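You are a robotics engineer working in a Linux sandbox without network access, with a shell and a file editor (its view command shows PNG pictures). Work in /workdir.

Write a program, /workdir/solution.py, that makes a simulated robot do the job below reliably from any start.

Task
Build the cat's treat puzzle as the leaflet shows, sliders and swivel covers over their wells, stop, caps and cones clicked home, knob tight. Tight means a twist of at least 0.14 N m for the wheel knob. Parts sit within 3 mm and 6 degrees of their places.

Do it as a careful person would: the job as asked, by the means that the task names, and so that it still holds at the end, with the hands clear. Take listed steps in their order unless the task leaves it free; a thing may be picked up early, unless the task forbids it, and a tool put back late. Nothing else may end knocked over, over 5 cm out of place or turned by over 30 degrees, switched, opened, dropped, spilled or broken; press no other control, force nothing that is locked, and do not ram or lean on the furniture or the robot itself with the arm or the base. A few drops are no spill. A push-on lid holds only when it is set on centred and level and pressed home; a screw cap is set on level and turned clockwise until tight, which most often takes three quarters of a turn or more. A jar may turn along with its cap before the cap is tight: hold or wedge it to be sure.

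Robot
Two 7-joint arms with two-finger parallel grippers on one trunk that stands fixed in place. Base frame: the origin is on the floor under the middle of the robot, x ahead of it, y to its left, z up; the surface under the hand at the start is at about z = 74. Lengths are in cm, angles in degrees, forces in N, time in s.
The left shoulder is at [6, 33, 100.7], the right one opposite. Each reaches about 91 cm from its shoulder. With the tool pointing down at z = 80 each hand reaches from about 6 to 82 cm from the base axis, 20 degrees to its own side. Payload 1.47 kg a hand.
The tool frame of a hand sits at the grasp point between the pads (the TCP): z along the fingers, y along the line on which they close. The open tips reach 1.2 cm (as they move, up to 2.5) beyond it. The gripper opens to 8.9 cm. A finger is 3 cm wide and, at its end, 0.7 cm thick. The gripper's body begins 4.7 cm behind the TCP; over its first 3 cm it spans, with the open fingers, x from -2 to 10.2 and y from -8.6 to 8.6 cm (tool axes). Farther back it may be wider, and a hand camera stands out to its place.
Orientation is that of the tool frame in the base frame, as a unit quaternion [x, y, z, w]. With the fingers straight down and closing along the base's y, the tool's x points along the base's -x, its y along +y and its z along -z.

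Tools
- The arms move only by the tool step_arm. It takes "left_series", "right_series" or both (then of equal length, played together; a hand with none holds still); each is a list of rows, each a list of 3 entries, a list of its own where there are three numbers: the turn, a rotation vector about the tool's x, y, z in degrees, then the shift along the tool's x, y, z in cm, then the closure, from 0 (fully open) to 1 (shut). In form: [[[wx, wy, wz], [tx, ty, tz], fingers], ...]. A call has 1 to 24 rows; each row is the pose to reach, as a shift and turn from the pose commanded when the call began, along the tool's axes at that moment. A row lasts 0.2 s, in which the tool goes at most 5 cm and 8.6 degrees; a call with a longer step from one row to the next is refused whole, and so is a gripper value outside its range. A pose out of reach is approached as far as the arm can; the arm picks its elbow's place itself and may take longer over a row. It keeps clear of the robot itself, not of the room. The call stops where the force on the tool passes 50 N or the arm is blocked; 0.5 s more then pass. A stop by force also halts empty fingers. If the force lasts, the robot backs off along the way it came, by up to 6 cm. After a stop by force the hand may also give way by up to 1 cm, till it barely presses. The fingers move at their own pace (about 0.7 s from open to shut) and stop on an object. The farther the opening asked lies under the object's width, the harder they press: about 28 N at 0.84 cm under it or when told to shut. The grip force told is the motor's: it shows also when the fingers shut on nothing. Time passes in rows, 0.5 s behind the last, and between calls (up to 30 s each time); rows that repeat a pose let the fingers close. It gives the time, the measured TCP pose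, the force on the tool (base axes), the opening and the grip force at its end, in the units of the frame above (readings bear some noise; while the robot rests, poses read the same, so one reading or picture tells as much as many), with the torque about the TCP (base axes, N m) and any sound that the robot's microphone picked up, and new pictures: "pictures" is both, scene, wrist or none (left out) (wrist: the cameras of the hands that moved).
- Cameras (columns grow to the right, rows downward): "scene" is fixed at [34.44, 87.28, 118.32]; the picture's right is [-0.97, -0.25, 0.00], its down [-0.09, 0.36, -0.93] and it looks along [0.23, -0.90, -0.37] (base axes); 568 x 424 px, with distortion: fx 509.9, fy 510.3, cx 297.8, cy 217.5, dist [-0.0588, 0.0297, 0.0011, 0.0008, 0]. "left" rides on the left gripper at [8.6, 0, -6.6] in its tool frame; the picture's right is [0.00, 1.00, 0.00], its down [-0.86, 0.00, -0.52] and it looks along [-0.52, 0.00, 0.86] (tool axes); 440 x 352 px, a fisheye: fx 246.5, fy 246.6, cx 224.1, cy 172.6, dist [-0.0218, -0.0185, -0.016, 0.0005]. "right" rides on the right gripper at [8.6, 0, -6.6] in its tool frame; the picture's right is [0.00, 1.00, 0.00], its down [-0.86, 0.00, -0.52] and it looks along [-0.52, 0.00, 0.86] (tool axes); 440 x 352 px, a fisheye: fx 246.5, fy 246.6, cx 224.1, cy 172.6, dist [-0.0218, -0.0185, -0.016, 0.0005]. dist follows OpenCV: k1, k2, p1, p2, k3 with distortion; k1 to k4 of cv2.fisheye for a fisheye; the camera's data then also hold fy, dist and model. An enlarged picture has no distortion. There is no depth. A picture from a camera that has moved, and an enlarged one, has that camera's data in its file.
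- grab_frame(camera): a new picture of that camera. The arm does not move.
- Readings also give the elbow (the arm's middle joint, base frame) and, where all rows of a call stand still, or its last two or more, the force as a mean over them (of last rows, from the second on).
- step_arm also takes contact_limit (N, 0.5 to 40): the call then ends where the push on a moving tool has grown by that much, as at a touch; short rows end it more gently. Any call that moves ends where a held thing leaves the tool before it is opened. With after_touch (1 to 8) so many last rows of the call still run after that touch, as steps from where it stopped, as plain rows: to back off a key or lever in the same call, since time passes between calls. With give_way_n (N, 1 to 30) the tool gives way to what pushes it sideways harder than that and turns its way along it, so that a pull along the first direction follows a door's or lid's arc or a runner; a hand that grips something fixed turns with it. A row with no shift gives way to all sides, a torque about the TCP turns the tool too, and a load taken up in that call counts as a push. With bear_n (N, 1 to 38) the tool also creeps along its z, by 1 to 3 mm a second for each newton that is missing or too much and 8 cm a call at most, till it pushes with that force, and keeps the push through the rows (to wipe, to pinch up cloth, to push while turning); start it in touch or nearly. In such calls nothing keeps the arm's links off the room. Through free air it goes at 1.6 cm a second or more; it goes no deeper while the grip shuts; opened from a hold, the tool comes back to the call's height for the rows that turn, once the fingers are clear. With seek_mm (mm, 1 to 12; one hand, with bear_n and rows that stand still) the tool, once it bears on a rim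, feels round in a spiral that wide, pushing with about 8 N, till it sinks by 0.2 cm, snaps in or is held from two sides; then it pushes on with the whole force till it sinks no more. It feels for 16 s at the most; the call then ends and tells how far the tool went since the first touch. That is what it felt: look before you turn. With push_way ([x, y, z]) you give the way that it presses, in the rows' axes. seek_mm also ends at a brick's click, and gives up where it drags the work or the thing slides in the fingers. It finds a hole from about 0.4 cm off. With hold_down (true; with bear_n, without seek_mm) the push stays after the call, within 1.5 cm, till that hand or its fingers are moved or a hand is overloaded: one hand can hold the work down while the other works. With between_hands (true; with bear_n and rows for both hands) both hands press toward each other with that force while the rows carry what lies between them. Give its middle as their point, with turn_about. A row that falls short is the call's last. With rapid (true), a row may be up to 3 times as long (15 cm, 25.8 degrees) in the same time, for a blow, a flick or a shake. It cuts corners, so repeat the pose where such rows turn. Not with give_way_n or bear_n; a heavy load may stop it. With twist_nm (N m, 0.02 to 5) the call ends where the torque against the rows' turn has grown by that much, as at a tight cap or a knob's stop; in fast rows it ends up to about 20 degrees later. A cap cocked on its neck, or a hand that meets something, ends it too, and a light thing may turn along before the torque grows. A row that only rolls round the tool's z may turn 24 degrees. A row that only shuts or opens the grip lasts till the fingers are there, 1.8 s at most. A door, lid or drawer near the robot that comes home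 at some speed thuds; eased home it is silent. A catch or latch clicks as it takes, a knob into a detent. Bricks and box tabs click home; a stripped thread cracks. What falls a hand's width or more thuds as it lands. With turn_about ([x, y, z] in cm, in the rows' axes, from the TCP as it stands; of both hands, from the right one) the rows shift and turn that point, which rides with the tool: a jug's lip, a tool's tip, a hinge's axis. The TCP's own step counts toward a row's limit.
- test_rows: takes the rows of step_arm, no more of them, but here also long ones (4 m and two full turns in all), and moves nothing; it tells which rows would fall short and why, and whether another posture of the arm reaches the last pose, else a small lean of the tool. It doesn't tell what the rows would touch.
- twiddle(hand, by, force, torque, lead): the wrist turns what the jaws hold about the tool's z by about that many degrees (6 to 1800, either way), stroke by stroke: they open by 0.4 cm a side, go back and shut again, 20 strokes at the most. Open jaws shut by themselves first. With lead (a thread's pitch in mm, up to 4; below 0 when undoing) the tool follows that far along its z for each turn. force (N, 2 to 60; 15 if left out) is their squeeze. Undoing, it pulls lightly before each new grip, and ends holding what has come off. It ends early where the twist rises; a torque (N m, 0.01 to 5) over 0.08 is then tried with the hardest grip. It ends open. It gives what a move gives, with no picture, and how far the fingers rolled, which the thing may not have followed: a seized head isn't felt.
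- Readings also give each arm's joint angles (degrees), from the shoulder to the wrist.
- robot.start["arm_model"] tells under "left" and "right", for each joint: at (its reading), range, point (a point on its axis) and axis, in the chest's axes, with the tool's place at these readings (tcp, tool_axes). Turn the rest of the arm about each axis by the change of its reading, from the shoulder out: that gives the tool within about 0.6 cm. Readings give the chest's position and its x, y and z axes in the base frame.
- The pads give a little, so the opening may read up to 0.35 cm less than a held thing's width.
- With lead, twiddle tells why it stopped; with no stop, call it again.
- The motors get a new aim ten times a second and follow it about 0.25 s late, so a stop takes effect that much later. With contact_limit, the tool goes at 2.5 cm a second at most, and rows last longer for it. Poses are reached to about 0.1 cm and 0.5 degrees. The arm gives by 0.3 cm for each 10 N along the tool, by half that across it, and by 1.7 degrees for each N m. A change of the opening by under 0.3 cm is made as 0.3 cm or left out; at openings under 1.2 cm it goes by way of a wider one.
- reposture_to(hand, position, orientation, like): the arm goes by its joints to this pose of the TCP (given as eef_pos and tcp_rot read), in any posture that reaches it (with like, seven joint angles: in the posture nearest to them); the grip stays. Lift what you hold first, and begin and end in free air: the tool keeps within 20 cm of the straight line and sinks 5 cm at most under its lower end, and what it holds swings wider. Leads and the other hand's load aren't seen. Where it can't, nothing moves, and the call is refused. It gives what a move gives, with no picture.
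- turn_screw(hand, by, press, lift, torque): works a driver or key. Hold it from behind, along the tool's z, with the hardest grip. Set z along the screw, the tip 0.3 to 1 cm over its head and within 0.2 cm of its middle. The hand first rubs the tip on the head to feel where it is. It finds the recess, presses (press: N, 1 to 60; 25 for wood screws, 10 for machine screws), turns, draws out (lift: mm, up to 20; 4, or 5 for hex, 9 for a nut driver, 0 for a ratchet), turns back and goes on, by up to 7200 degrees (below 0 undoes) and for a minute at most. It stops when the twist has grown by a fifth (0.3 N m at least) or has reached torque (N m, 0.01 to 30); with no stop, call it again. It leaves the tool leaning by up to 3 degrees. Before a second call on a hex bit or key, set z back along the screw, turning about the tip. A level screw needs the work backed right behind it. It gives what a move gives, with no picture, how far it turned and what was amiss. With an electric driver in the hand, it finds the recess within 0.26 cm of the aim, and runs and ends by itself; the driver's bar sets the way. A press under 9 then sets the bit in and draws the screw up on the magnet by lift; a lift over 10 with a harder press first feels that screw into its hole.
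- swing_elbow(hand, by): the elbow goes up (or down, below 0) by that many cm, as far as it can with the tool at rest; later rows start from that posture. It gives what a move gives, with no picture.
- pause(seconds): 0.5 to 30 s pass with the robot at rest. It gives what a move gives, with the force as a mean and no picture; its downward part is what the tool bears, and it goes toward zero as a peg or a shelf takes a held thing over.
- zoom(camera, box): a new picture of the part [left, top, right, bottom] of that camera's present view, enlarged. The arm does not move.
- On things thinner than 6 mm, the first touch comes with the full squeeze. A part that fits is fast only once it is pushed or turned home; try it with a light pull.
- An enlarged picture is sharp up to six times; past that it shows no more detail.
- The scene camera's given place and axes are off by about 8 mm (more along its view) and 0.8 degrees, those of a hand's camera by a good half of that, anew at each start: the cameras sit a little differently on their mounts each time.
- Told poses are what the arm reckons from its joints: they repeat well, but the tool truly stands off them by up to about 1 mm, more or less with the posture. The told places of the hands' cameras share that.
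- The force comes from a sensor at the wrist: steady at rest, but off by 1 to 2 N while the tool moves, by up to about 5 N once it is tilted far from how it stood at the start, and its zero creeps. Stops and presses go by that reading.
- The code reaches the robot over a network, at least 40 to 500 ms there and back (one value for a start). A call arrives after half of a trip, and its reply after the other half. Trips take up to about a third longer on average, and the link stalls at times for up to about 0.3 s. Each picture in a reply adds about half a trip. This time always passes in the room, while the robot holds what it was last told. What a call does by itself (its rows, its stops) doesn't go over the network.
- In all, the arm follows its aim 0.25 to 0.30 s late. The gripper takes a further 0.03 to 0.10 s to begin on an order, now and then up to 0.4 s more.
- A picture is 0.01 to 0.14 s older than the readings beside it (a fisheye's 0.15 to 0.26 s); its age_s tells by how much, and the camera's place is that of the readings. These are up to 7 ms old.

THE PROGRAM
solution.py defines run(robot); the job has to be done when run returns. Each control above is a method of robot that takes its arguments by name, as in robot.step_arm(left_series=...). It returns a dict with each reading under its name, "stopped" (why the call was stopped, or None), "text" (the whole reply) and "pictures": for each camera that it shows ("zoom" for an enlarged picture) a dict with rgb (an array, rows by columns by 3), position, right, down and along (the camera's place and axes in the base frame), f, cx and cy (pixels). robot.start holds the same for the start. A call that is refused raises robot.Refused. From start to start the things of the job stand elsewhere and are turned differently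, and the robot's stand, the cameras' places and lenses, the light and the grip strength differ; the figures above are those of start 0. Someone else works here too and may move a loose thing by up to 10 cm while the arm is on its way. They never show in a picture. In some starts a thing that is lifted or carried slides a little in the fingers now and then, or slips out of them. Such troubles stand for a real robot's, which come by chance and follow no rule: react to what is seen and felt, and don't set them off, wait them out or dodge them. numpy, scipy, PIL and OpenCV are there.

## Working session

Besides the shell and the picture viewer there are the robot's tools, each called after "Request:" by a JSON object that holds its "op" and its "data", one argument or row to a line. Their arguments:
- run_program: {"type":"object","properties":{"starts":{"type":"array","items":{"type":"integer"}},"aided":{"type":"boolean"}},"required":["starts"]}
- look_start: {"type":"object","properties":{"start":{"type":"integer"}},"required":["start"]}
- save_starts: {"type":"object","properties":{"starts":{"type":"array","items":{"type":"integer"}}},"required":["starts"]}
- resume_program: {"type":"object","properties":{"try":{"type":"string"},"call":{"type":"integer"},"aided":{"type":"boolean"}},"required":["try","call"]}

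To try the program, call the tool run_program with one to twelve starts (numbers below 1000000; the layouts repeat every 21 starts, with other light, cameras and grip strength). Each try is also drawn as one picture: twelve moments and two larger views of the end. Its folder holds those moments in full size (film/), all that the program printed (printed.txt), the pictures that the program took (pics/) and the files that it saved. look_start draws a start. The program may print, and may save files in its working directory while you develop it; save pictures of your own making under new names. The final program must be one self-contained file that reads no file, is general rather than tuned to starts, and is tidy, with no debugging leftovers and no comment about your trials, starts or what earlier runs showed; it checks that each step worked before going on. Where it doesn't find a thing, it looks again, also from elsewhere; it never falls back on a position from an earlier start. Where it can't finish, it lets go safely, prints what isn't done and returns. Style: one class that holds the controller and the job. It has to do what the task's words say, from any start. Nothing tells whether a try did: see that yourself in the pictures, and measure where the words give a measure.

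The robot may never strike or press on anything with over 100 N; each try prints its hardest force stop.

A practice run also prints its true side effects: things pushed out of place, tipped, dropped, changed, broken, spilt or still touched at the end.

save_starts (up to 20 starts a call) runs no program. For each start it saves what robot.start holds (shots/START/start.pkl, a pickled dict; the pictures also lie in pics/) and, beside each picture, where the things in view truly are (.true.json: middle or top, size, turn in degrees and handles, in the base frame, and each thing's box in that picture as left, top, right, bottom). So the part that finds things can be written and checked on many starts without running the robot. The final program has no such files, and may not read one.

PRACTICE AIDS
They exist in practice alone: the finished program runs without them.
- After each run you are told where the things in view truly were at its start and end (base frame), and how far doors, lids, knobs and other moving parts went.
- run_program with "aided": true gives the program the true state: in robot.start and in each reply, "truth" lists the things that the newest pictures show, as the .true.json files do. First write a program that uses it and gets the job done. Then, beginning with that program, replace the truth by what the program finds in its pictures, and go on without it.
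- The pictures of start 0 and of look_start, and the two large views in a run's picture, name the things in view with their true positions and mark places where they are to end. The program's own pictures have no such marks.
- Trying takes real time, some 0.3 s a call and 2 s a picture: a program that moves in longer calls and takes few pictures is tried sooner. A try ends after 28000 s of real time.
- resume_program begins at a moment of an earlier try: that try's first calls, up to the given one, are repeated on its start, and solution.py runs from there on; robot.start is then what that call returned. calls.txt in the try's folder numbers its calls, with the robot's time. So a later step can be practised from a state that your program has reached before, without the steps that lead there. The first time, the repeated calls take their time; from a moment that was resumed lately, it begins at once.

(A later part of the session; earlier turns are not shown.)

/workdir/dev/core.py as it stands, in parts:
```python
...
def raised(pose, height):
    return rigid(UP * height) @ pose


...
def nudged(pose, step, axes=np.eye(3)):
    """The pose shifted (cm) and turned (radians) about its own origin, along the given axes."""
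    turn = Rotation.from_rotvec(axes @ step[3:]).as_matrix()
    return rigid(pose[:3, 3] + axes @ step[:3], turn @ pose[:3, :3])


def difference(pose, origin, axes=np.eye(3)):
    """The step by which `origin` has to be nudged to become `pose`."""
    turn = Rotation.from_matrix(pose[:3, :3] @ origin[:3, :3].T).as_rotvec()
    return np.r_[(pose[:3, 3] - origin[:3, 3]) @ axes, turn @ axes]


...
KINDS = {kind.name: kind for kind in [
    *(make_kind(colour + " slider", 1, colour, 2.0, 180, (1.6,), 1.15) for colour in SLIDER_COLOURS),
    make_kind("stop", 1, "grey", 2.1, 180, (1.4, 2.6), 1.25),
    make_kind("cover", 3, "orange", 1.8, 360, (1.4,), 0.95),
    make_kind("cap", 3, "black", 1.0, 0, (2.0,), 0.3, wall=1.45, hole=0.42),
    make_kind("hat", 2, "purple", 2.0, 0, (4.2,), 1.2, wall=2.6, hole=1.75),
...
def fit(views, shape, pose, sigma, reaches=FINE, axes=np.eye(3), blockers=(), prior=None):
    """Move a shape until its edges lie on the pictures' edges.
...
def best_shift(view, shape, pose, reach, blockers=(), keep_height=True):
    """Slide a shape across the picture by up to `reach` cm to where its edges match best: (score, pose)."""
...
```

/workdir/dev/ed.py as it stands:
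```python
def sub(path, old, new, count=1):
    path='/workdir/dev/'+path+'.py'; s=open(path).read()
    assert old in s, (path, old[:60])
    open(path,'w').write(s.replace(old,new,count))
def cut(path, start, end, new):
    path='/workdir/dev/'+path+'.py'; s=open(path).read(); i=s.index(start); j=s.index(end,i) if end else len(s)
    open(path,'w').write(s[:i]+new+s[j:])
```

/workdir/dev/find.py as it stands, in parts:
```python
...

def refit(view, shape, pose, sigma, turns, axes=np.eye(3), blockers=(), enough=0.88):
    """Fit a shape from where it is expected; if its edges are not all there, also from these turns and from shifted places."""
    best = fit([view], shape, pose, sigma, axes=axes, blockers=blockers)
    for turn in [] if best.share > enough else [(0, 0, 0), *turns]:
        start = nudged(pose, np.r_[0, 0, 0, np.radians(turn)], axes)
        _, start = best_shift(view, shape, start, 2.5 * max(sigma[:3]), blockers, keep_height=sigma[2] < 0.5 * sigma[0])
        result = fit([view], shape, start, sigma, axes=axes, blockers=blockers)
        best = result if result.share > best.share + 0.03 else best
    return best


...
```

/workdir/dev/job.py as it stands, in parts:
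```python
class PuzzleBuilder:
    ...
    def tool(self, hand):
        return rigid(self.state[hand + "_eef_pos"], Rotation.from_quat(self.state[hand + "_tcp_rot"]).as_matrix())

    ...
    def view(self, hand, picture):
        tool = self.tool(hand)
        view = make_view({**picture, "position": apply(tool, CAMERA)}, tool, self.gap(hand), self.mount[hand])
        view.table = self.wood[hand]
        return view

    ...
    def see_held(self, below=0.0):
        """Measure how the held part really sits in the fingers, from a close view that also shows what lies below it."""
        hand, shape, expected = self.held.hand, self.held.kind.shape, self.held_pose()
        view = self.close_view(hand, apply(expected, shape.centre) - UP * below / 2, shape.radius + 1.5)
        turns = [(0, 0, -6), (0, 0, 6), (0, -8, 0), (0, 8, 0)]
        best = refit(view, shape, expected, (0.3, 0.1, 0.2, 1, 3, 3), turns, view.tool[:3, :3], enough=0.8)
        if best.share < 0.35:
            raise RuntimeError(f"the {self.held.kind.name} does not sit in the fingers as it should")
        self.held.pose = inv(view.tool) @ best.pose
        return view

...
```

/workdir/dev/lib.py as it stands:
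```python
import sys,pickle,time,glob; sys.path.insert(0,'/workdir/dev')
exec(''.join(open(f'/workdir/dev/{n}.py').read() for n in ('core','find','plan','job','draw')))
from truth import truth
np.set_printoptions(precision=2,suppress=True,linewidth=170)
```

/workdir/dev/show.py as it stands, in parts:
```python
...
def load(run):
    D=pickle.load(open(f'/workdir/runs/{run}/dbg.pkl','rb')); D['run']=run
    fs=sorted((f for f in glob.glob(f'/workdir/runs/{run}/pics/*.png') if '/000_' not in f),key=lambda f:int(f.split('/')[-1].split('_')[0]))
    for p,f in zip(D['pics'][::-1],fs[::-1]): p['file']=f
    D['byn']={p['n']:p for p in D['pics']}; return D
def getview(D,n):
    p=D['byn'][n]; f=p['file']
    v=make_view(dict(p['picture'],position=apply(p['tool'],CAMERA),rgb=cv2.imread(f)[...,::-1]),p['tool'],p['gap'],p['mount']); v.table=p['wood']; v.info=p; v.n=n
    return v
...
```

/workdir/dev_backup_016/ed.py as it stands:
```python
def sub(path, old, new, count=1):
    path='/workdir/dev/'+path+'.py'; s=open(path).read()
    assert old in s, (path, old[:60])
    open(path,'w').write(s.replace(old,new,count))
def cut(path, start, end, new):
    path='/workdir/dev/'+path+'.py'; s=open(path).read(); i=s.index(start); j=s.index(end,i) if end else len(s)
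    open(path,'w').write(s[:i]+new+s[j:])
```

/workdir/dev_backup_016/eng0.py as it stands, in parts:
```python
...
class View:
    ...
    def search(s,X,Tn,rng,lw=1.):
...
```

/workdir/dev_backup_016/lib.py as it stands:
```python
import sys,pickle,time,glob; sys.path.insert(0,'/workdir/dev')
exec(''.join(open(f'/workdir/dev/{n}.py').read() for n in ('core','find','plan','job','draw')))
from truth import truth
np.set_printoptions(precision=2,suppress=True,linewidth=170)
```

View /workdir/runs/021_start33/film.png

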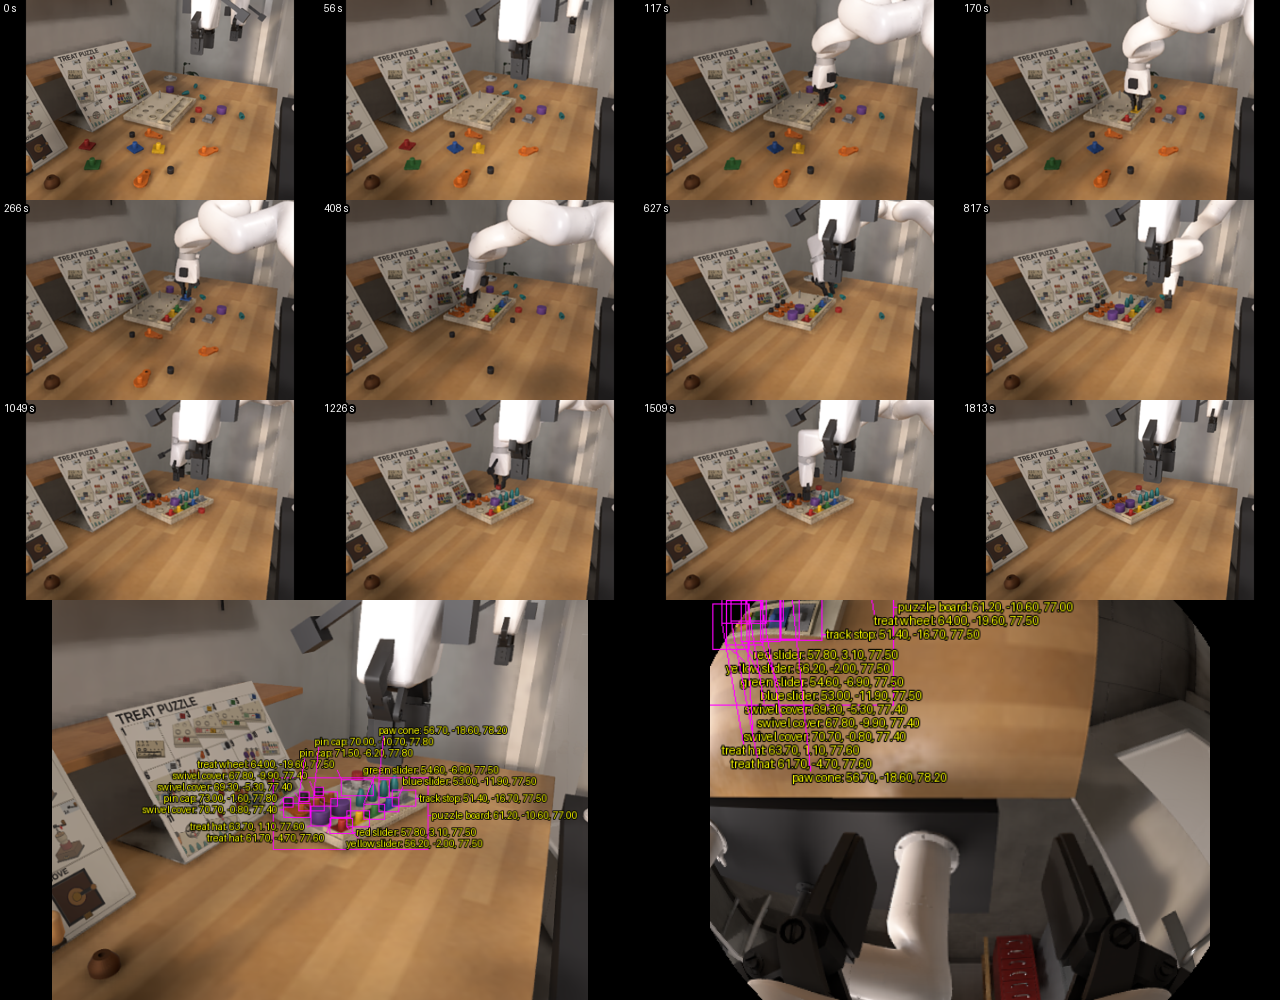

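```bash
cd /workdir; grep -B7 -A8 'align #512' runs/021_start49/log.txt | cut -c1-170; echo; grep -h 'contact=15' runs/01[2-9]*/log.txt runs/02*/log.txt | sed 's/.*\] F/F/' | cut -c1-60 | sort | uniq | head -40; grep -c . /dev/null; grep -h "has slipped\|does not sit" runs/01[2-9]*/log.txt runs/02*/log.txt | cut -c1-120
```

```text
 picked right relay[52 -16] pitch 55 cost 10.4 gap 2.15 [-21 44 25 101 31 71 -137]
 held #500 [0.00 0.06 -0.01][0.0 -0.2 -0.2] sh 0.98/47 x1
 #501 r step contact=5 [52.94 -17.51 77.85] F [-0.2 0.7 0.5] Tz 0.01 gap 2.15  
 #502 r step contact=3 [52.94 -17.48 77.15] F [0.0 0.5 0.8] Tz 0.01 gap 2.15 TOUCH 
 inspect #507 right [51.99 -16.00 76.06] moved [-0.01 0.01 -0.02] score 0.94 tilt 0
 #509 r step contact=6 [52.00 -15.99 76.96] F [-0.4 0.3 0.4] Tz 0.00 gap 3.56  
 picked right final pitch 1 cost 1.0 gap 2.21 [22 20 -2 124 1 35 5]
!! align #512 RuntimeError('the cone has slipped from the fingers')
 >> recover #512
 #513 r paus seconds=1 [70.64 -10.55 81.73] F [-0.6 0.6 0.4] Tz 0.00 gap 1.49  
 >> put_aside #513
 #514 r step contact=15 [70.67 -10.59 85.70] F [-0.9 0.4 0.4] Tz -0.01 gap 1.49  
 #515 r step  [57.03 -15.64 80.83] F [-0.8 0.4 0.5] Tz -0.01 gap 0.00 stopped in row 8 (right hand): the held thing left the tool; the commanded pose is now the measured 
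!! travel #515 RuntimeError('the right arm was stopped in row 8 (right hand): the held thing left the tool; the commanded pose is now the measured one')
 >> recover #515
 #516 r paus seconds=1 [57.03 -15.64 80.88] F [-0.6 0.6 0.4] Tz -0.01 gap 0.00  

F [-0.1 0.0 -0.7] Tz 0.04 gap 4.17  
F [-0.1 0.0 -1.0] Tz 0.01 gap 1.39  
F [-0.2 -0.3 -0.7] Tz 0.01 gap 1.61  
F [-0.2 0.6 0.2] Tz -0.04 gap 1.36  
F [-0.2 0.7 -1.3] Tz -0.07 gap 4.22  
F [-0.4 -0.3 0.3] Tz 0.00 gap 2.19  
F [-0.4 0.7 -1.5] Tz -0.09 gap 4.22  
F [-0.5 0.1 0.3] Tz 0.00 gap 2.19  
F [-0.7 -0.1 -0.1] Tz -0.01 gap 1.40  left hand out of reach
F [-0.7 0.0 -10.4] Tz 0.03 gap 0.80  
F [-0.7 0.3 -0.7] Tz 0.01 gap 0.00 stopped in row 2 (right h
F [-0.9 0.4 0.4] Tz -0.01 gap 1.49  
F [-1.4 -0.3 0.9] Tz 0.02 gap 2.16  
F [-1.4 -0.6 0.8] Tz 0.01 gap 2.19  
F [-1.4 -1.0 0.3] Tz 0.06 gap 1.40  
F [-1.4 0.5 -0.7] Tz -0.08 gap 1.96  
F [-1.4 0.7 0.3] Tz 0.01 gap 2.19  
F [-1.5 -0.7 0.6] Tz 0.01 gap 2.16  
F [-1.6 -0.4 1.1] Tz 0.03 gap 2.19  
F [-1.6 0.8 0.5] Tz 0.01 gap 2.19  
F [-2.1 -1.0 0.1] Tz 0.09 gap 1.96  left hand out of reach, 
F [0.0 -0.1 -0.3] Tz 0.01 gap 1.40  
F [0.0 -0.7 0.7] Tz -0.01 gap 2.20  
F [0.0 0.4 0.0] Tz -0.02 gap 1.58  
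F [0.1 -0.2 0.3] Tz 0.01 gap 2.01  
F [0.1 0.3 0.3] Tz -0.01 gap 2.20  
F [0.2 -0.2 -1.3] Tz -0.01 gap 1.36  left hand out of reach,
F [0.2 0.0 -0.7] Tz 0.00 gap 1.28  
F [0.2 0.3 -0.4] Tz -0.01 gap 2.16  
F [0.3 -0.2 0.1] Tz 0.01 gap 1.58  
F [0.9 -0.5 -0.1] Tz 0.02 gap 1.58  
F [0.9 0.5 0.9] Tz 0.00 gap 2.16  
F [1.0 1.1 0.7] Tz 0.01 gap 2.16  
F [1.1 0.9 1.0] Tz 0.00 gap 2.16  
F [1.2 0.3 1.1] Tz 0.02 gap 4.18  
0
!! set_down #261 RuntimeError('the hat has slipped from the fingers')
!! lower #642 RuntimeError('the wheel has slipped from the fingers')
!! align #512 RuntimeError('the cone has slipped from the fingers')
```

```bash
cd /workdir; awk '/== stop/{f=1} f{print} /== cover/{exit}' runs/021_start25/log.txt | cut -c1-150 | head -70; grep -B6 -A6 'does not get there' runs/021_start25/log.txt | cut -c1-170
```

```text
== stop #171 t=280
 parked left [31 25 5 101 -2 54 3]
  elbow #175 swing right [-4 -33 129] [-8 -29 -15 161 12 53 -114]
 inspect #177 right [31.58 -35.17 75.26] moved [-0.01 -0.04 -0.02] score 0.98 tilt 0
 #179 r step contact=6 [31.62 -35.58 78.10] F [-0.2 0.5 0.4] Tz -0.01 gap 2.85  
 picked right final pitch 20 cost 8.0 gap 1.40 [1 -15 -20 164 20 41 -132]
 held #185 [0.04 -0.03 0.09][0.2 -9.2 0.4] sh 0.72/85 x6
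 board #186 [0.02 0.07 -0.08][-0.1 0.1 0.1] z 76.18 sh 0.84/898 x1
 #187 r step contact=8 [46.37 0.28 81.66] F [-0.2 0.1 0.6] Tz -0.02 gap 1.40  
 held #188 [0.00 0.16 0.00][-0.1 0.0 -0.3] sh 0.71/88 x6
 board #189 [0.03 0.01 -0.02][0.0 -0.0 0.1] z 76.16 sh 0.84/949 x1
 #190 r step contact=8 [46.26 0.33 81.67] F [-0.1 -0.1 0.7] Tz 0.00 gap 1.40  
 held #191 [-0.01 0.01 0.01][-0.1 0.1 -0.0] sh 0.73/88 x6
 board #192 [-0.01 -0.01 0.03][-0.0 -0.0 -0.0] z 76.19 sh 0.82/945 x1
 #193 r step contact=8 [46.25 0.34 81.65] F [-1.0 -1.9 1.5] Tz -0.03 gap 1.40  
 #194 r step contact=4 [46.22 0.36 81.11] F [-0.2 -0.8 1.5] Tz -0.08 gap 1.40 TOUCH 
 #196 r step  [46.28 0.33 81.05] F [-1.5 -3.5 7.4] Tz -0.08 gap 1.40  
 LOWERED stop False beside 1.7 left 0.83 calls 4 gave(tool) [0.07 0.00] board [-0.07 0.00] pitch 29 [29 18 14 128 -62 28 101]
 held #199 [-0.19 0.02 -0.16][-0.2 -7.7 -0.2] sh 0.73/88 x6
 board #200 [-0.00 0.01 -0.01][0.0 0.0 -0.0] z 76.18 sh 0.83/927 x1
 #201 r step contact=8 [46.04 0.42 81.46] F [-0.2 -3.2 -0.5] Tz -0.04 gap 1.40  
 held #202 [-0.04 -0.02 0.06][-0.1 0.6 -0.2] sh 0.76/99 x6
 board #203 [0.02 -0.06 -0.02][-0.0 -0.0 -0.0] z 76.17 sh 0.79/1116 x1
 #204 r step contact=8 [46.01 0.45 81.51] F [0.1 -3.8 -0.7] Tz -0.05 gap 1.40  
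 #205 r step contact=4 [46.04 0.46 81.46] F [-0.7 -2.7 0.8] Tz -0.05 gap 1.40 TOUCH 
 #208 r step  [46.03 0.47 81.15] F [-1.8 -5.8 5.7] Tz -0.15 gap 1.40  
 LOWERED stop False beside 0.2 left 1.03 calls 5 gave(tool) [0.02 -0.01] board [-0.02 -0.01] pitch 37 [34 17 12 129 -77 31 118]
 held #211 [-0.02 0.02 0.07][-0.1 0.5 0.3] sh 0.73/97 x6
 board #212 [-0.00 -0.05 0.01][0.0 -0.0 -0.2] z 76.18 sh 0.80/1114 x1
 #213 r step contact=8 [46.08 0.48 81.65] F [-0.4 -1.2 0.1] Tz -0.03 gap 1.40  
 #214 r step contact=4 [46.06 0.48 81.12] F [-0.4 0.1 1.0] Tz -0.05 gap 1.40 TOUCH 
 #216 r step  [46.08 0.49 81.12] F [-2.3 -3.5 9.7] Tz -0.06 gap 1.40  
 LOWERED stop False beside -0.5 left 0.90 calls 4 gave(tool) [-0.01 0.00] board [0.01 0.00] pitch 36 [34 17 12 129 -77 30 117]
 held #219 [-0.03 -0.01 0.02][-0.1 0.3 -0.2] sh 0.76/96 x6
 board #220 [0.00 0.01 0.02][-0.0 0.0 -0.1] z 76.20 sh 0.81/1116 x1
 #221 r step contact=8 [46.18 0.55 81.66] F [-1.3 -4.6 -0.7] Tz 0.01 gap 1.40  
 held #222 [0.22 0.02 0.11][-0.3 6.7 -0.2] sh 0.79/97 x6
 board #223 [0.00 -0.02 -0.01][0.0 0.0 0.0] z 76.18 sh 0.81/1081 x1
 #224 r step contact=8 [46.45 0.55 81.81] F [-0.3 -6.1 0.8] Tz -0.08 gap 1.40  
 held #225 [0.02 0.02 -0.01][-0.3 0.6 -0.1] sh 0.72/88 x6
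 board #226 [-0.00 -0.03 -0.00][-0.0 0.0 -0.1] z 76.18 sh 0.81/936 x1
 #227 r step contact=8 [46.42 0.67 81.87] F [0.4 -5.8 0.8] Tz -0.07 gap 1.40  
 held #228 [-0.03 0.00 0.03][-0.3 0.3 -0.0] sh 0.76/88 x6
 board #229 [0.04 -0.08 0.00][0.0 -0.0 -0.2] z 76.18 sh 0.77/912 x1
 #230 r step contact=8 [46.48 0.72 81.87] F [-1.3 -6.2 2.3] Tz -0.07 gap 1.40  
 #231 r step contact=4 [46.38 0.82 81.63] F [0.2 -0.5 0.2] Tz -0.04 gap 1.40 TOUCH 
 #233 r step contact=4 [46.43 0.81 81.14] F [-0.2 -0.8 1.1] Tz -0.03 gap 1.40 TOUCH 
 #235 r step  [46.48 0.82 81.09] F [-3.4 -6.5 10.0] Tz -0.03 gap 1.40  
 LOWERED stop False beside -1.8 left 0.71 calls 6 gave(tool) [-0.02 -0.09] board [0.02 -0.09] pitch 28 [29 18 14 127 -60 28 101]
 held #238 [-0.03 -0.01 0.07][-0.1 0.8 0.4] sh 0.75/85 x6
 board #239 [0.02 -0.09 -0.01][0.0 -0.0 -0.4] z 76.17 sh 0.82/893 x1
 #240 r step contact=8 [46.40 0.76 81.87] F [-0.2 0.3 0.6] Tz -0.03 gap 1.40  
 #241 r step contact=4 [46.50 0.75 81.11] F [1.2 -1.0 1.4] Tz -0.07 gap 1.40 TOUCH 
 #243 r step  [46.50 0.74 81.03] F [0.1 -2.4 7.4] Tz -0.07 gap 1.40  
 LOWERED stop False beside -0.2 left 0.65 calls 4 gave(tool) [0.06 -0.01] board [-0.06 -0.01] pitch 27 [29 18 14 128 -60 27 100]
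 held #246 [-0.11 -0.02 0.17][0.1 2.2 -0.1] sh 0.86/96 x1
 board #247 [0.02 -0.01 0.02][-0.0 0.0 -0.0] z 76.20 sh 0.87/897 x1
 #248 r step contact=8 [46.91 0.78 82.20] F [-0.4 0.0 0.5] Tz -0.01 gap 1.40  
 held #249 [-0.03 0.02 0.10][-0.1 2.1 -0.1] sh 0.94/95 x1
 board #250 [-0.02 0.00 -0.00][-0.0 0.0 0.0] z 76.20 sh 0.83/897 x1
 #251 r step contact=8 [46.99 0.71 82.28] F [-0.1 0.5 0.5] Tz -0.03 gap 1.40  
 #252 r step contact=4 [46.94 0.74 81.03] F [0.0 0.0 1.4] Tz -0.02 gap 1.40 TOUCH 
 LOWERED stop True beside -1.9 left 0.16 calls 1 gave(tool) [-0.05 -0.03] board [0.05 -0.02] pitch 23 [26 19 16 126 -50 27 90]
 #258 r step contact=4 [47.23 0.69 81.69] F [0.0 -0.1 1.4] Tz -0.01 gap 0.00 TOUCH 
 #259 r step  [47.22 0.70 81.67] F [-1.5 -1.7 9.4] Tz -0.02 gap 0.00  
 #260 r step  [47.15 0.69 81.63] F [-1.9 -1.7 16.0] Tz -0.02 gap 0.00  
 #261 r step  [47.15 0.62 81.57] F [-2.5 -4.3 23.3] Tz 0.01 gap 0.00  heard: snap
 board #265 [-0.03 -0.01 -0.03][0.0 -0.0 -0.1] z 76.17 sh 0.76/1193 x1
 CHECK #264 stop [0.10 0.05 0.03][-0.2 0.0 -179.9] True sh 0.95/138 x1
== cover #265 t=386
  elbow #693 swing left [14 18 125] [53 26 29 111 -51 78 143]
  elbow #696 swing left [-11 35 125] [6 -45 -1 140 -2 76 12]
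 parked left [53 26 29 111 -51 78 143]
  elbow #700 swing left [-11 38 124] [22 -47 14 157 -4 56 50]
 #702 l step  [28.94 -9.13 84.47] F [0.0 -0.1 0.3] Tz 0.01 gap 4.99  left hand out of reach, approached as far as the arm can: row 3 (row 3: the arm would meet the other 
  elbow #703 swing left [3 15 124] [-70 -28 145 113 -27 63 128]
!! travel #703 RuntimeError('the left arm does not get there')
 >> recover #703
  elbow #705 swing left [8 43 129] [-92 28 159 138 -40 75 106]
  elbow #706 step_ left [5 59 116] [-99 67 145 139 -43 97 66]
  elbow #707 swing left [-9 44 124] [-146 49 167 143 -16 76 36]
  elbow #709 swing left [-6 40 127] [-159 37 156 128 -14 87 3]
 parked left [-70 -28 145 113 -27 63 128]
```

```bash
cd /workdir; cat dev/show.py | head -60; python3 dev/show.py 021_start25 3 1 185 188 199 222 246 249
```

```text
# show.py run cols zoom n1 n2 ... : pictures with the last fits made on them
exec(open('/workdir/dev/lib.py').read())
def load(run):
    D=pickle.load(open(f'/workdir/runs/{run}/dbg.pkl','rb')); D['run']=run
    fs=sorted((f for f in glob.glob(f'/workdir/runs/{run}/pics/*.png') if '/000_' not in f),key=lambda f:int(f.split('/')[-1].split('_')[0]))
    for p,f in zip(D['pics'][::-1],fs[::-1]): p['file']=f
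    D['byn']={p['n']:p for p in D['pics']}; return D
def getview(D,n):
    p=D['byn'][n]; f=p['file']
    v=make_view(dict(p['picture'],position=apply(p['tool'],CAMERA),rgb=cv2.imread(f)[...,::-1]),p['tool'],p['gap'],p['mount']); v.table=p['wood']; v.info=p; v.n=n
    return v
if __name__=='__main__':
    D=load(sys.argv[1]); ims=[];L=[]
    for n in map(int,sys.argv[4:]):
        v=getview(D,n); best={}
        for ns,name,pose,share,seen in D['fits']:
            if n in ns and (name not in best or share>best[name][1]): best[name]=(pose,share)
        bl=[(SHAPES[k],p) for k,(p,s) in best.items() if k!='board']+[(KINDS[k].shape,v.info['board']@p) for k,p in v.info['fitted']]
        im=overlay(v,[(SHAPES[k],p,(0,255,0)) for k,(p,s) in best.items() if k!='board']+[(v.hand,v.tool,(255,200,0))],float(sys.argv[3]))
        if 'board' in best:
            im2=overlay(v,[(BOARD,best['board'][0],(0,0,255))],float(sys.argv[3]),blockers=bl); base=overlay(v,[],float(sys.argv[3])); im=np.where((im2!=base).any(2,keepdims=True),im2,im)
        ims.append(im); L.append(f'{n} '+' '.join('%s %.2f'%(k,s) for k,(p,s) in best.items()))
    montage(ims,int(sys.argv[2]),labels=L)
```

View /workdir/v/a.png

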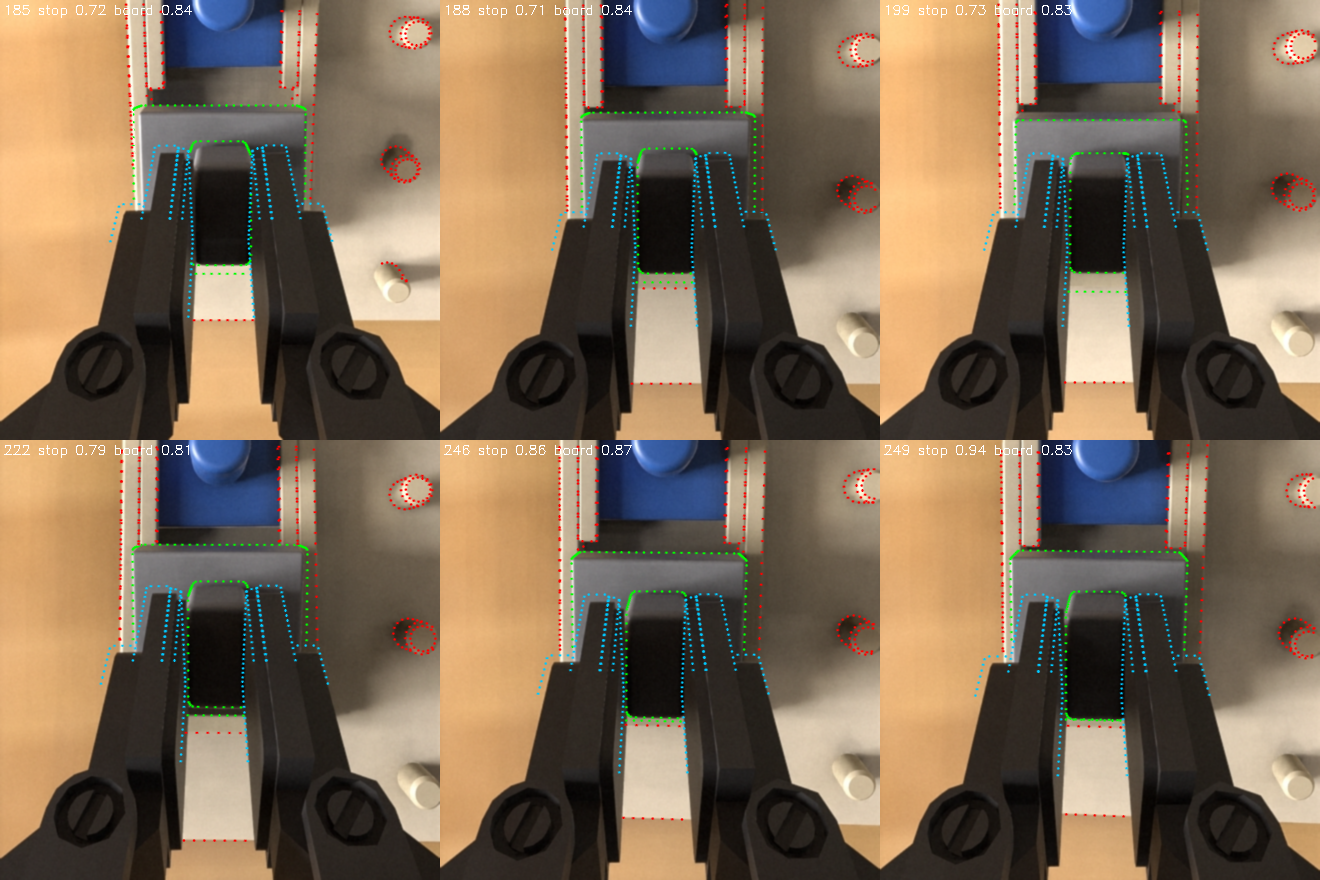

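```bash
cd /workdir; cat > dev/t21.py <<'E'
exec(open('/workdir/dev/show.py').read().split("if __name__")[0])
import re
for d in sorted(glob.glob('runs/01[267]_*')+glob.glob('runs/02*')):
    try: D=pickle.load(open(d+'/dbg.pkl','rb'))
    except Exception: continue
    for l in open(d+'/log.txt'):
        m=re.search(r' held #(\d+) \[(.*)\]\[(.*)\] sh',l)
        if not m: continue
        n=int(m[1]); s=np.array(m[2].split(),float); t=np.array(m[3].split(),float)
        fs=[f for f in D['fits'] if f[0]==[n] and f[1]!='board']
        if len(fs)>1 and max(f[3] for f in fs)>fs[0][3]+.03 and (norm(t)>2.5 or norm(s)>.25): print(d[5:],n,fs[0][1],m[2],'|',m[3],'|',' '.join('%.2f'%f[3] for f in fs))
E
python3 dev/t21.py
```

```text
012_start0 158 stop 0.15 0.08 0.20 | 0.6 4.8 0.2 | 0.34 0.92 0.61 0.52 0.83 0.96
012_start10 252 cover -0.01 0.05 -0.07 | 0.5 -5.8 -0.2 | 0.78 0.79 0.55 0.51 0.83 0.65
012_start2 165 stop 0.28 0.14 0.32 | -0.3 6.8 0.5 | 0.43 0.80 0.60 0.61 0.80 0.88
012_start2 627 knob -0.12 0.08 0.10 | -0.0 -0.3 5.9 | 0.80 0.84 0.81 0.92 0.84 0.76
012_start6 178 stop 0.07 -0.01 0.12 | 0.3 5.8 -0.4 | 0.79 0.79 0.54 0.42 0.69 0.86
016_start10 69 slider -0.16 0.10 -0.00 | 0.2 -7.4 4.6 | 0.66 0.84 0.39 0.86 0.88 0.64
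016_start10 131 stop 0.00 0.09 0.05 | 1.0 5.8 -0.4 | 0.63 0.74 0.61 0.44 0.51 0.88
016_start10 537 knob -0.07 0.07 -0.11 | 0.1 -3.4 -0.5 | 0.49 0.95 0.72 0.64 0.97 0.56
016_start3 231 cap -0.09 0.15 0.12 | 0.0 -0.8 -5.9 | 0.55 0.79 0.94 0.45 0.61 0.42
016_start3 325 cone -0.15 0.17 0.09 | 0.2 -8.2 -0.3 | 0.74 0.81 0.45 0.45 0.95 0.94
016_start3 604 knob -0.07 0.10 0.12 | 0.1 0.6 -6.3 | 0.76 0.90 1.00 0.95 0.79 0.79
016_start5 254 cap -0.12 -0.09 0.06 | 0.1 -0.0 7.1 | 0.73 0.75 0.71 0.84 0.67 0.77
016_start5 457 cone -0.00 0.04 -0.02 | 0.0 9.0 0.0 | 0.73 0.76 0.67 0.61 0.63 0.90
016_start5 783 knob -0.26 0.03 0.04 | -0.0 0.8 -6.2 | 0.56 0.73 0.80 0.64 0.57 0.55
016_start7 408 hat -0.11 0.10 -0.19 | -0.4 -2.4 -1.1 | 0.77 0.94 0.95 0.72 0.95 0.57
016_start7 631 knob -0.15 0.11 0.13 | 0.3 0.4 -6.0 | 0.51 0.75 0.81 0.79 0.55 0.57
017_start11 116 slider -0.08 0.07 0.26 | -0.1 -0.0 -3.9 | 0.46 0.55 0.73 0.43 0.53 0.43
017_start12 165 slider 0.11 0.24 -0.00 | 0.2 1.6 -6.8 | 0.72 0.73 0.77 0.69 0.41 0.38
017_start12 306 stop 0.07 0.02 0.07 | -0.0 5.8 -0.8 | 0.70 0.70 0.47 0.48 0.46 0.73
017_start12 734 cone -0.01 0.00 -0.00 | -0.0 0.3 6.0 | 0.78 0.78 0.83 0.87 0.55 0.71
017_start8 244 cover 0.05 0.09 -0.07 | 0.0 1.4 -5.0 | 0.42 0.46 0.62 0.28 0.32 0.63
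017_start8 258 cover 0.16 -0.01 0.12 | 0.2 7.8 -0.4 | 0.47 0.41 0.45 0.34 0.43 0.53
017_start8 272 cover -0.11 -0.02 0.04 | -0.1 7.1 -1.0 | 0.23 0.38 0.35 0.28 0.38 0.48
017_start8 375 cover 0.15 0.02 0.02 | 0.1 8.1 -0.2 | 0.29 0.32 0.33 0.26 0.23 0.38
017_start8 378 cover 0.21 -0.01 0.11 | -0.1 11.5 -2.8 | 0.36 0.36 0.51 0.35 0.32 0.76
017_start8 765 cone 0.03 0.10 0.05 | -0.1 9.4 0.4 | 0.40 0.64 0.60 0.52 0.57 0.88
020_start30 553 cone 0.12 0.04 0.02 | 0.0 9.1 -0.1 | 0.73 0.71 0.53 0.54 0.72 0.94
020_start35 597 cone -0.22 0.14 0.19 | 0.2 -8.5 -0.3 | 0.73 0.75 0.67 0.61 0.98 0.70
020_start35 675 knob -0.05 0.06 0.07 | 0.1 0.3 -6.3 | 0.80 0.79 0.85 0.82 0.85 0.66
020_start38 432 cone -0.24 0.08 -0.09 | -0.0 0.1 0.0 | 0.53 0.96 0.72 0.81 0.75 0.88
020_start57 671 wheel -0.08 0.04 0.07 | 1.0 0.4 -4.3 | 0.80 0.80 0.83 0.81 0.57 0.59
021_start24 410 cone -0.09 0.17 0.03 | 0.1 -8.1 -0.6 | 0.72 0.87 0.51 0.44 0.91 0.87
021_start25 185 stop 0.04 -0.03 0.09 | 0.2 -9.2 0.4 | 0.39 0.66 0.50 0.53 0.72 0.61
021_start25 199 stop -0.19 0.02 -0.16 | -0.2 -7.7 -0.2 | 0.70 0.70 0.37 0.37 0.73 0.68
021_start25 222 stop 0.22 0.02 0.11 | -0.3 6.7 -0.2 | 0.72 0.71 0.50 0.43 0.67 0.79
021_start25 342 cap -0.16 0.04 -0.21 | 0.1 0.8 0.5 | 0.24 1.00 0.83 0.92 0.74 1.00
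021_start29 303 cap -0.05 0.11 0.08 | -0.0 7.2 0.1 | 0.78 0.78 0.77 0.77 0.78 0.81
021_start39 200 stop 0.03 0.07 0.09 | 0.3 5.9 0.1 | 0.76 0.78 0.46 0.51 0.65 0.82
021_start40 177 stop -0.11 0.14 -0.11 | 0.2 -4.8 -0.2 | 0.48 0.79 0.55 0.45 0.85 0.78
021_start41 111 slider -0.00 0.03 0.14 | 0.1 -8.5 2.2 | 0.40 0.47 0.30 0.58 0.67 0.55
021_start49 139 slider -0.06 0.06 0.38 | -0.3 -0.2 2.8 | 0.56 0.91 0.36 0.88 0.50 0.57
021_start49 540 cone -0.21 -0.17 -0.04 | -0.1 -0.1 6.4 | 0.21 0.41 0.26 0.62 0.41 0.43
021_start49 603 cone -0.09 0.43 -0.03 | 0.2 -0.2 -7.9 | 0.23 0.23 0.59 0.17 0.23 0.24
021_start49 622 cone -0.18 0.03 -0.14 | 0.1 -10.4 0.8 | 0.23 0.32 0.61 0.60 0.66 0.50
021_start49 861 knob -0.16 0.07 -0.22 | 0.1 0.2 -0.2 | 0.51 0.97 0.87 0.95 0.91 0.97
```

```bash
cd /workdir; cat > dev/t22.py <<'E'
exec(open('/workdir/dev/show.py').read().split("if __name__")[0])
import re
sigma=(0.3, 0.1, 0.2, 1, 3, 3)
for d in sorted(glob.glob('runs/01[267]_*')+glob.glob('runs/02*')):
    try: D=load(d[5:])
    except Exception: continue
    for l in open(d+'/log.txt'):
        m=re.search(r' held #(\d+) \[(.*)\]\[(.*)\] sh',l)
        if not m: continue
        n=int(m[1]); s=np.array(m[2].split(),float); t=np.array(m[3].split(),float)
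        fs=[f for f in D['fits'] if f[0]==[n] and f[1]!='board']
        if len(fs)>1 and max(f[3] for f in fs)>fs[0][3]+.03 and (norm(t[:2])>2.5 or norm(s)>.25) and d[5:]!='017_start8':
            v=getview(D,n); k=KINDS[v.info['held'][0]]; exp=v.tool@v.info['held'][1]; ax=v.tool[:3,:3]; out=[]
            for dz in (0.3,0.6):
                _,st=best_shift(v,k.shape,raised(exp,-dz),.5,keep_height=False); r=fit([v],k.shape,st,sigma,axes=ax); dd=difference(r.pose,exp,ax)
                out.append('%.2f %s%s'%(r.share,dd[:3].round(2),np.degrees(dd[3:]).round(0)))
            print(d[5:8]+d[14:],n,fs[0][1],'%.2f/%.2f'%(fs[1][3],max(f[3] for f in fs)),m[2],'|',m[3].split()[1],'|',' '.join(out))
E
python3 dev/t22.py | tr -s ' '
```

```text
0120 158 stop 0.92/0.96 0.15 0.08 0.20 | 4.8 | 0.94 [0.09 0.08 0.18][1. 0. 0.] 0.75 [-0. 0.12 0.33][-1. 0. 0.]
01210 252 cover 0.79/0.83 -0.01 0.05 -0.07 | -5.8 | 0.80 [-0.16 -0.02 0.13][ 1. -1. 0.] 0.66 [-0.32 -0.14 0.35][ 0. -0. 0.]
0122 165 stop 0.80/0.88 0.28 0.14 0.32 | 6.8 | 0.93 [0.01 0.1 0.49][ 0. -0. 0.] 0.92 [0.01 0.1 0.5 ][ 0. -0. 0.]
0126 178 stop 0.79/0.86 0.07 -0.01 0.12 | 5.8 | 0.82 [ 0. -0.02 0.05][ 1. 2. -0.] 0.54 [-0.27 0.09 0.45][ 0. -0. -0.]
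01610 69 slider 0.84/0.88 -0.16 0.10 -0.00 | -7.4 | 0.86 [-0.14 0.11 0.19][-0. -0. 4.] 0.63 [-0.25 0.12 0.29][-0. -0. 3.]
01610 131 stop 0.74/0.88 0.00 0.09 0.05 | 5.8 | 0.72 [-0.13 0.11 0.11][ 1. 2. -0.] 0.72 [-0.19 0.13 0.17][ 0. 1. -0.]
01610 537 knob 0.95/0.97 -0.07 0.07 -0.11 | -3.4 | 0.72 [-0.2 0.04 -0.01][ 0. -2. -0.] 0.42 [-0.17 0.33 0.24][ 0. -0. -0.]
0163 325 cone 0.81/0.95 -0.15 0.17 0.09 | -8.2 | 0.96 [-0.19 0.17 0.12][ 0. 0. -1.] 0.75 [-0.27 0.22 0.2 ][-0. -0. -0.]
0165 457 cone 0.76/0.90 -0.00 0.04 -0.02 | 9.0 | 0.75 [-0.22 0.04 0.13][ 0. 1. -0.] 0.70 [-0.21 0.06 0.18][-0. 0. 1.]
0165 783 knob 0.73/0.80 -0.26 0.03 0.04 | 0.8 | 0.72 [-0.3 0.05 0.1 ][-0. 0. -0.] 0.28 [ 0.75 -0.01 0.76][0. 1. 1.]
01711 116 slider 0.55/0.73 -0.08 0.07 0.26 | -0.0 | 0.86 [-0.13 0.06 0.36][ 1. 0. -3.] 0.73 [-0.19 0.06 0.42][ 1. 0. -2.]
01712 165 slider 0.73/0.77 0.11 0.24 -0.00 | 1.6 | 0.70 [-0.13 0.06 0.16][-0. 1. -1.] 0.49 [-0.39 0.1 0.35][ 0. 0. -0.]
01712 306 stop 0.70/0.73 0.07 0.02 0.07 | 5.8 | 0.49 [0.24 0.12 0.42][ 0. -0. -0.] 0.48 [-0.41 0.11 0.38][ 0. -1. -0.]
02030 553 cone 0.71/0.94 0.12 0.04 0.02 | 9.1 | 0.76 [-0.14 0.04 0.2 ][ 0. 1. -0.] 0.75 [-0.18 0.04 0.23][ 0. 0. -0.]
02035 597 cone 0.75/0.98 -0.22 0.14 0.19 | -8.5 | 0.98 [-0.23 0.14 0.21][ 0. 0. -0.] 0.98 [-0.25 0.14 0.23][-0. -0. -0.]
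02038 432 cone 0.96/0.96 -0.24 0.08 -0.09 | 0.1 | 0.94 [-0.26 0.08 -0.08][ 0. -0. -0.] 0.19 [0.1 0.08 0.33][ 0. -0. -0.]
02124 410 cone 0.87/0.91 -0.09 0.17 0.03 | -8.1 | 0.77 [-0.15 0.19 0.09][ 0. -0. -1.] 0.55 [-0.3 0.26 0.26][-0. -0. -0.]
02125 185 stop 0.66/0.72 0.04 -0.03 0.09 | -9.2 | 0.60 [-0.15 0.02 0.47][0. 0. 1.] 0.95 [-0.28 0.07 0.66][ 0. -1. 0.]
02125 199 stop 0.70/0.73 -0.19 0.02 -0.16 | -7.7 | 0.85 [-0.38 -0.05 0.23][ 0. -3. 0.] 0.77 [-0.5 -0.04 0.43][ 0. -0. -0.]
02125 222 stop 0.71/0.79 0.22 0.02 0.11 | 6.7 | 0.72 [-0.2 -0.03 0.37][0. 2. 0.] 0.84 [-0.27 -0.02 0.48][-0. 2. -0.]
02125 342 cap 1.00/1.00 -0.16 0.04 -0.21 | 0.8 | 0.81 [-0.32 0.04 -0.03][-0. 1. -1.] 0.64 [-0.58 0.01 0.25][-0. 1. -1.]
02129 303 cap 0.78/0.81 -0.05 0.11 0.08 | 7.2 | 0.78 [-0.11 0.1 0.06][0. 1. 0.] 0.72 [-0.32 0.07 0.29][-0. 0. -0.]
02139 200 stop 0.78/0.82 0.03 0.07 0.09 | 5.9 | 0.88 [-0.01 0.07 0.02][ 1. -1. 0.] 0.55 [-0.51 0.17 0.38][-0. 0. -0.]
02140 177 stop 0.79/0.85 -0.11 0.14 -0.11 | -4.8 | 0.78 [-0.06 0.13 0.01][ 0. 1. -0.] 0.62 [0.44 0.28 0.65][ 0. -1. -0.]
02141 111 slider 0.47/0.67 -0.00 0.03 0.14 | -8.5 | 0.89 [-0.11 0.04 0.48][0. 0. 3.] 0.94 [-0.16 0.04 0.55][-0. -0. 3.]
02149 139 slider 0.91/0.91 -0.06 0.06 0.38 | -0.2 | 0.94 [-0.08 0.05 0.4 ][-0. -0. 3.] 0.76 [-0.15 0.07 0.47][-0. -0. 2.]
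02149 540 cone 0.41/0.62 -0.21 -0.17 -0.04 | -0.1 | 0.32 [-0.24 -0.33 0.16][-0. -0. 1.] 0.36 [-0.42 -0.28 0.37][-0. -0. 1.]
02149 603 cone 0.23/0.59 -0.09 0.43 -0.03 | -0.2 | 0.16 [-0.08 0.49 0.22][-0. 0. -0.] 0.26 [-0.42 -0.24 0.35][ 0. -0. -0.]
02149 622 cone 0.32/0.66 -0.18 0.03 -0.14 | -10.4 | 0.49 [-0.59 0.05 -0.09][0. 0. 0.] 0.59 [-0.8 0.05 0.06][0. 1. 0.]
02149 861 knob 0.97/0.97 -0.16 0.07 -0.22 | 0.2 | 0.67 [-0.35 0.13 -0.04][-0. 0. -0.] 0.49 [-0.58 0.11 0.36][ 0. 0. -0.]
```

```bash
cd /workdir; python3 - <<'E'
exec(open('/workdir/dev/ed.py').read())
sub('find','''def refit(view, shape, pose, sigma, turns, axes=np.eye(3), blockers=(), enough=0.88):
    """Fit a shape from where it is expected; if its edges are not all there, also from these turns and from shifted places."""
    best = fit([view], shape, pose, sigma, axes=axes, blockers=blockers)
    for turn in [] if best.share > enough else [(0, 0, 0), *turns]:
        start = nudged(pose, np.r_[0, 0, 0, np.radians(turn)], axes)
''','''def refit(view, shape, pose, sigma, turns, sinks=(), axes=np.eye(3), blockers=(), enough=0.88):
    """Fit a shape from where it is expected; if its edges are not all there, also from shifted, sunken and turned poses."""
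    best = fit([view], shape, pose, sigma, axes=axes, blockers=blockers)
    starts = [raised(pose, -sink) for sink in (0, *sinks)] + [nudged(pose, np.r_[0, 0, 0, np.radians(turn)], axes) for turn in turns]
    for start in [] if best.share > enough else starts:
''')
sub('job','''turns, view.tool[:3, :3], enough=0.8)''','''turns, (0.3, 0.6, 0.9), view.tool[:3, :3], enough=0.85)''')
E
awk '/ #53[5-9]/{f=1} f{print} / #63[0-9]/{exit}' runs/021_start49/log.txt | grep -v 'elbow\|parked\| board #' | cut -c1-140 | head -60; python3 dev/show.py 021_start49 3 1 540 603 622
```

```text
 #536 r step contact=6 [57.88 -6.14 76.60] F [-1.1 0.3 0.7] Tz 0.00 gap 5.35  
 picked right relay[58 -15] pitch 0 cost 1.9 gap 4.12 [21 35 7 100 -6 44 31]
 held #540 [-0.21 -0.17 -0.04][-0.1 -0.1 6.4] sh 0.62/51 x6
 #541 r step contact=5 [56.10 -15.93 77.36] F [-0.9 0.2 0.3] Tz -0.01 gap 4.12  
 #542 r step contact=3 [56.14 -15.95 76.66] F [-0.8 0.3 0.4] Tz 0.00 gap 4.12 TOUCH 
 inspect #551 left [55.97 -16.22 75.15] moved [-0.04 -0.19 -0.05] score 0.87 tilt 90
 #561 l step contact=6 [55.35 -16.76 77.12] F [0.3 0.8 -0.2] Tz -0.05 gap 3.56  
 picked left relay[56 -16] pitch -35 cost 12.4 gap 2.15 [47 67 20 49 -54 78 -66]
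 #569 l step  [54.32 -16.94 80.25] F [0.8 1.1 -0.2] Tz -0.12 gap 0.00 stopped in row 3 (left hand): the held thing left the tool; the comman
!! travel #569 RuntimeError('the left arm was stopped in row 3 (left hand): the held thing left the tool; the commanded pose is now the meas
 >> recover #569
 #570 r paus seconds=1 [35.99 -40.03 108.00] F [-1.1 0.3 0.7] Tz -0.01 gap 4.79  
 look_round #571 cone [56 -16 79]
   make_out [581, 583] cone [60 -15 75] -> [59.6 -15.1 75.1] tilt 90 score 0.85
   make_out [583, 579] cone [60 -15 75] -> [59.7 -15.1 75.1] tilt 90 score 0.90
 found con[59.7 -15.1 75.1]0.90/90
   make_out [585, 583, 579] cone [60 -15 75] -> [59.8 -15.1 75.1] tilt 90 score 0.89
 inspect #585 right [59.77 -15.14 75.14] moved [0.08 -0.06 0.03] score 0.89 tilt 90
 #587 r step contact=6 [58.81 -15.48 76.78] F [-0.9 0.0 0.5] Tz 0.01 gap 3.60  
 picked right relay[54 -19] pitch 0 cost 3.6 gap 2.15 [1 32 19 107 -15 43 7]
 held #591 [0.07 0.06 0.11][0.0 -0.8 0.3] sh 0.73/39 x6
 #592 r step contact=5 [54.98 -19.40 77.67] F [-1.0 -0.3 0.4] Tz -0.01 gap 2.15  
 #593 r step contact=3 [55.02 -19.34 76.77] F [-1.1 0.0 0.7] Tz -0.01 gap 2.15 TOUCH 
 inspect #597 right [55.83 -20.19 75.16] moved [-0.16 -0.22 0.12] score 0.87 tilt 90
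 #599 r step contact=6 [55.81 -20.23 76.68] F [-0.8 0.1 0.7] Tz 0.00 gap 5.35  
 picked right relay[50 -19] pitch -0 cost 0.6 gap 4.03 [-9 26 24 118 -17 39 -38]
 held #603 [-0.09 0.43 -0.03][0.2 -0.2 -7.9] sh 0.59/49 x6
 #604 r step contact=5 [51.58 -19.94 77.37] F [-0.9 -0.1 0.4] Tz 0.01 gap 4.03  
 #605 r step contact=3 [51.57 -19.90 76.71] F [-1.1 -0.3 0.5] Tz -0.01 gap 4.03 TOUCH 
 inspect #609 right [51.83 -20.03 75.18] moved [-0.19 -0.02 -0.05] score 0.87 tilt 90
 #612 r step contact=6 [52.46 -20.55 77.11] F [-0.2 0.7 1.0] Tz 0.02 gap 3.56  
 picked right relay[56 -16] pitch -35 cost 10.3 gap 2.15 [-8 37 15 99 15 72 35]
 held #622 [-0.18 0.03 -0.14][0.1 -10.4 0.8] sh 0.66/24 x6
 #623 r step contact=5 [56.51 -18.19 77.36] F [-1.1 0.2 0.9] Tz -0.14 gap 2.15  
 #624 r step contact=3 [56.58 -18.19 76.53] F [-0.9 0.5 1.4] Tz -0.10 gap 2.15 TOUCH 
 inspect #631 right [56.10 -16.34 76.06] moved [0.07 -0.36 0.05] score 0.95 tilt 0
```

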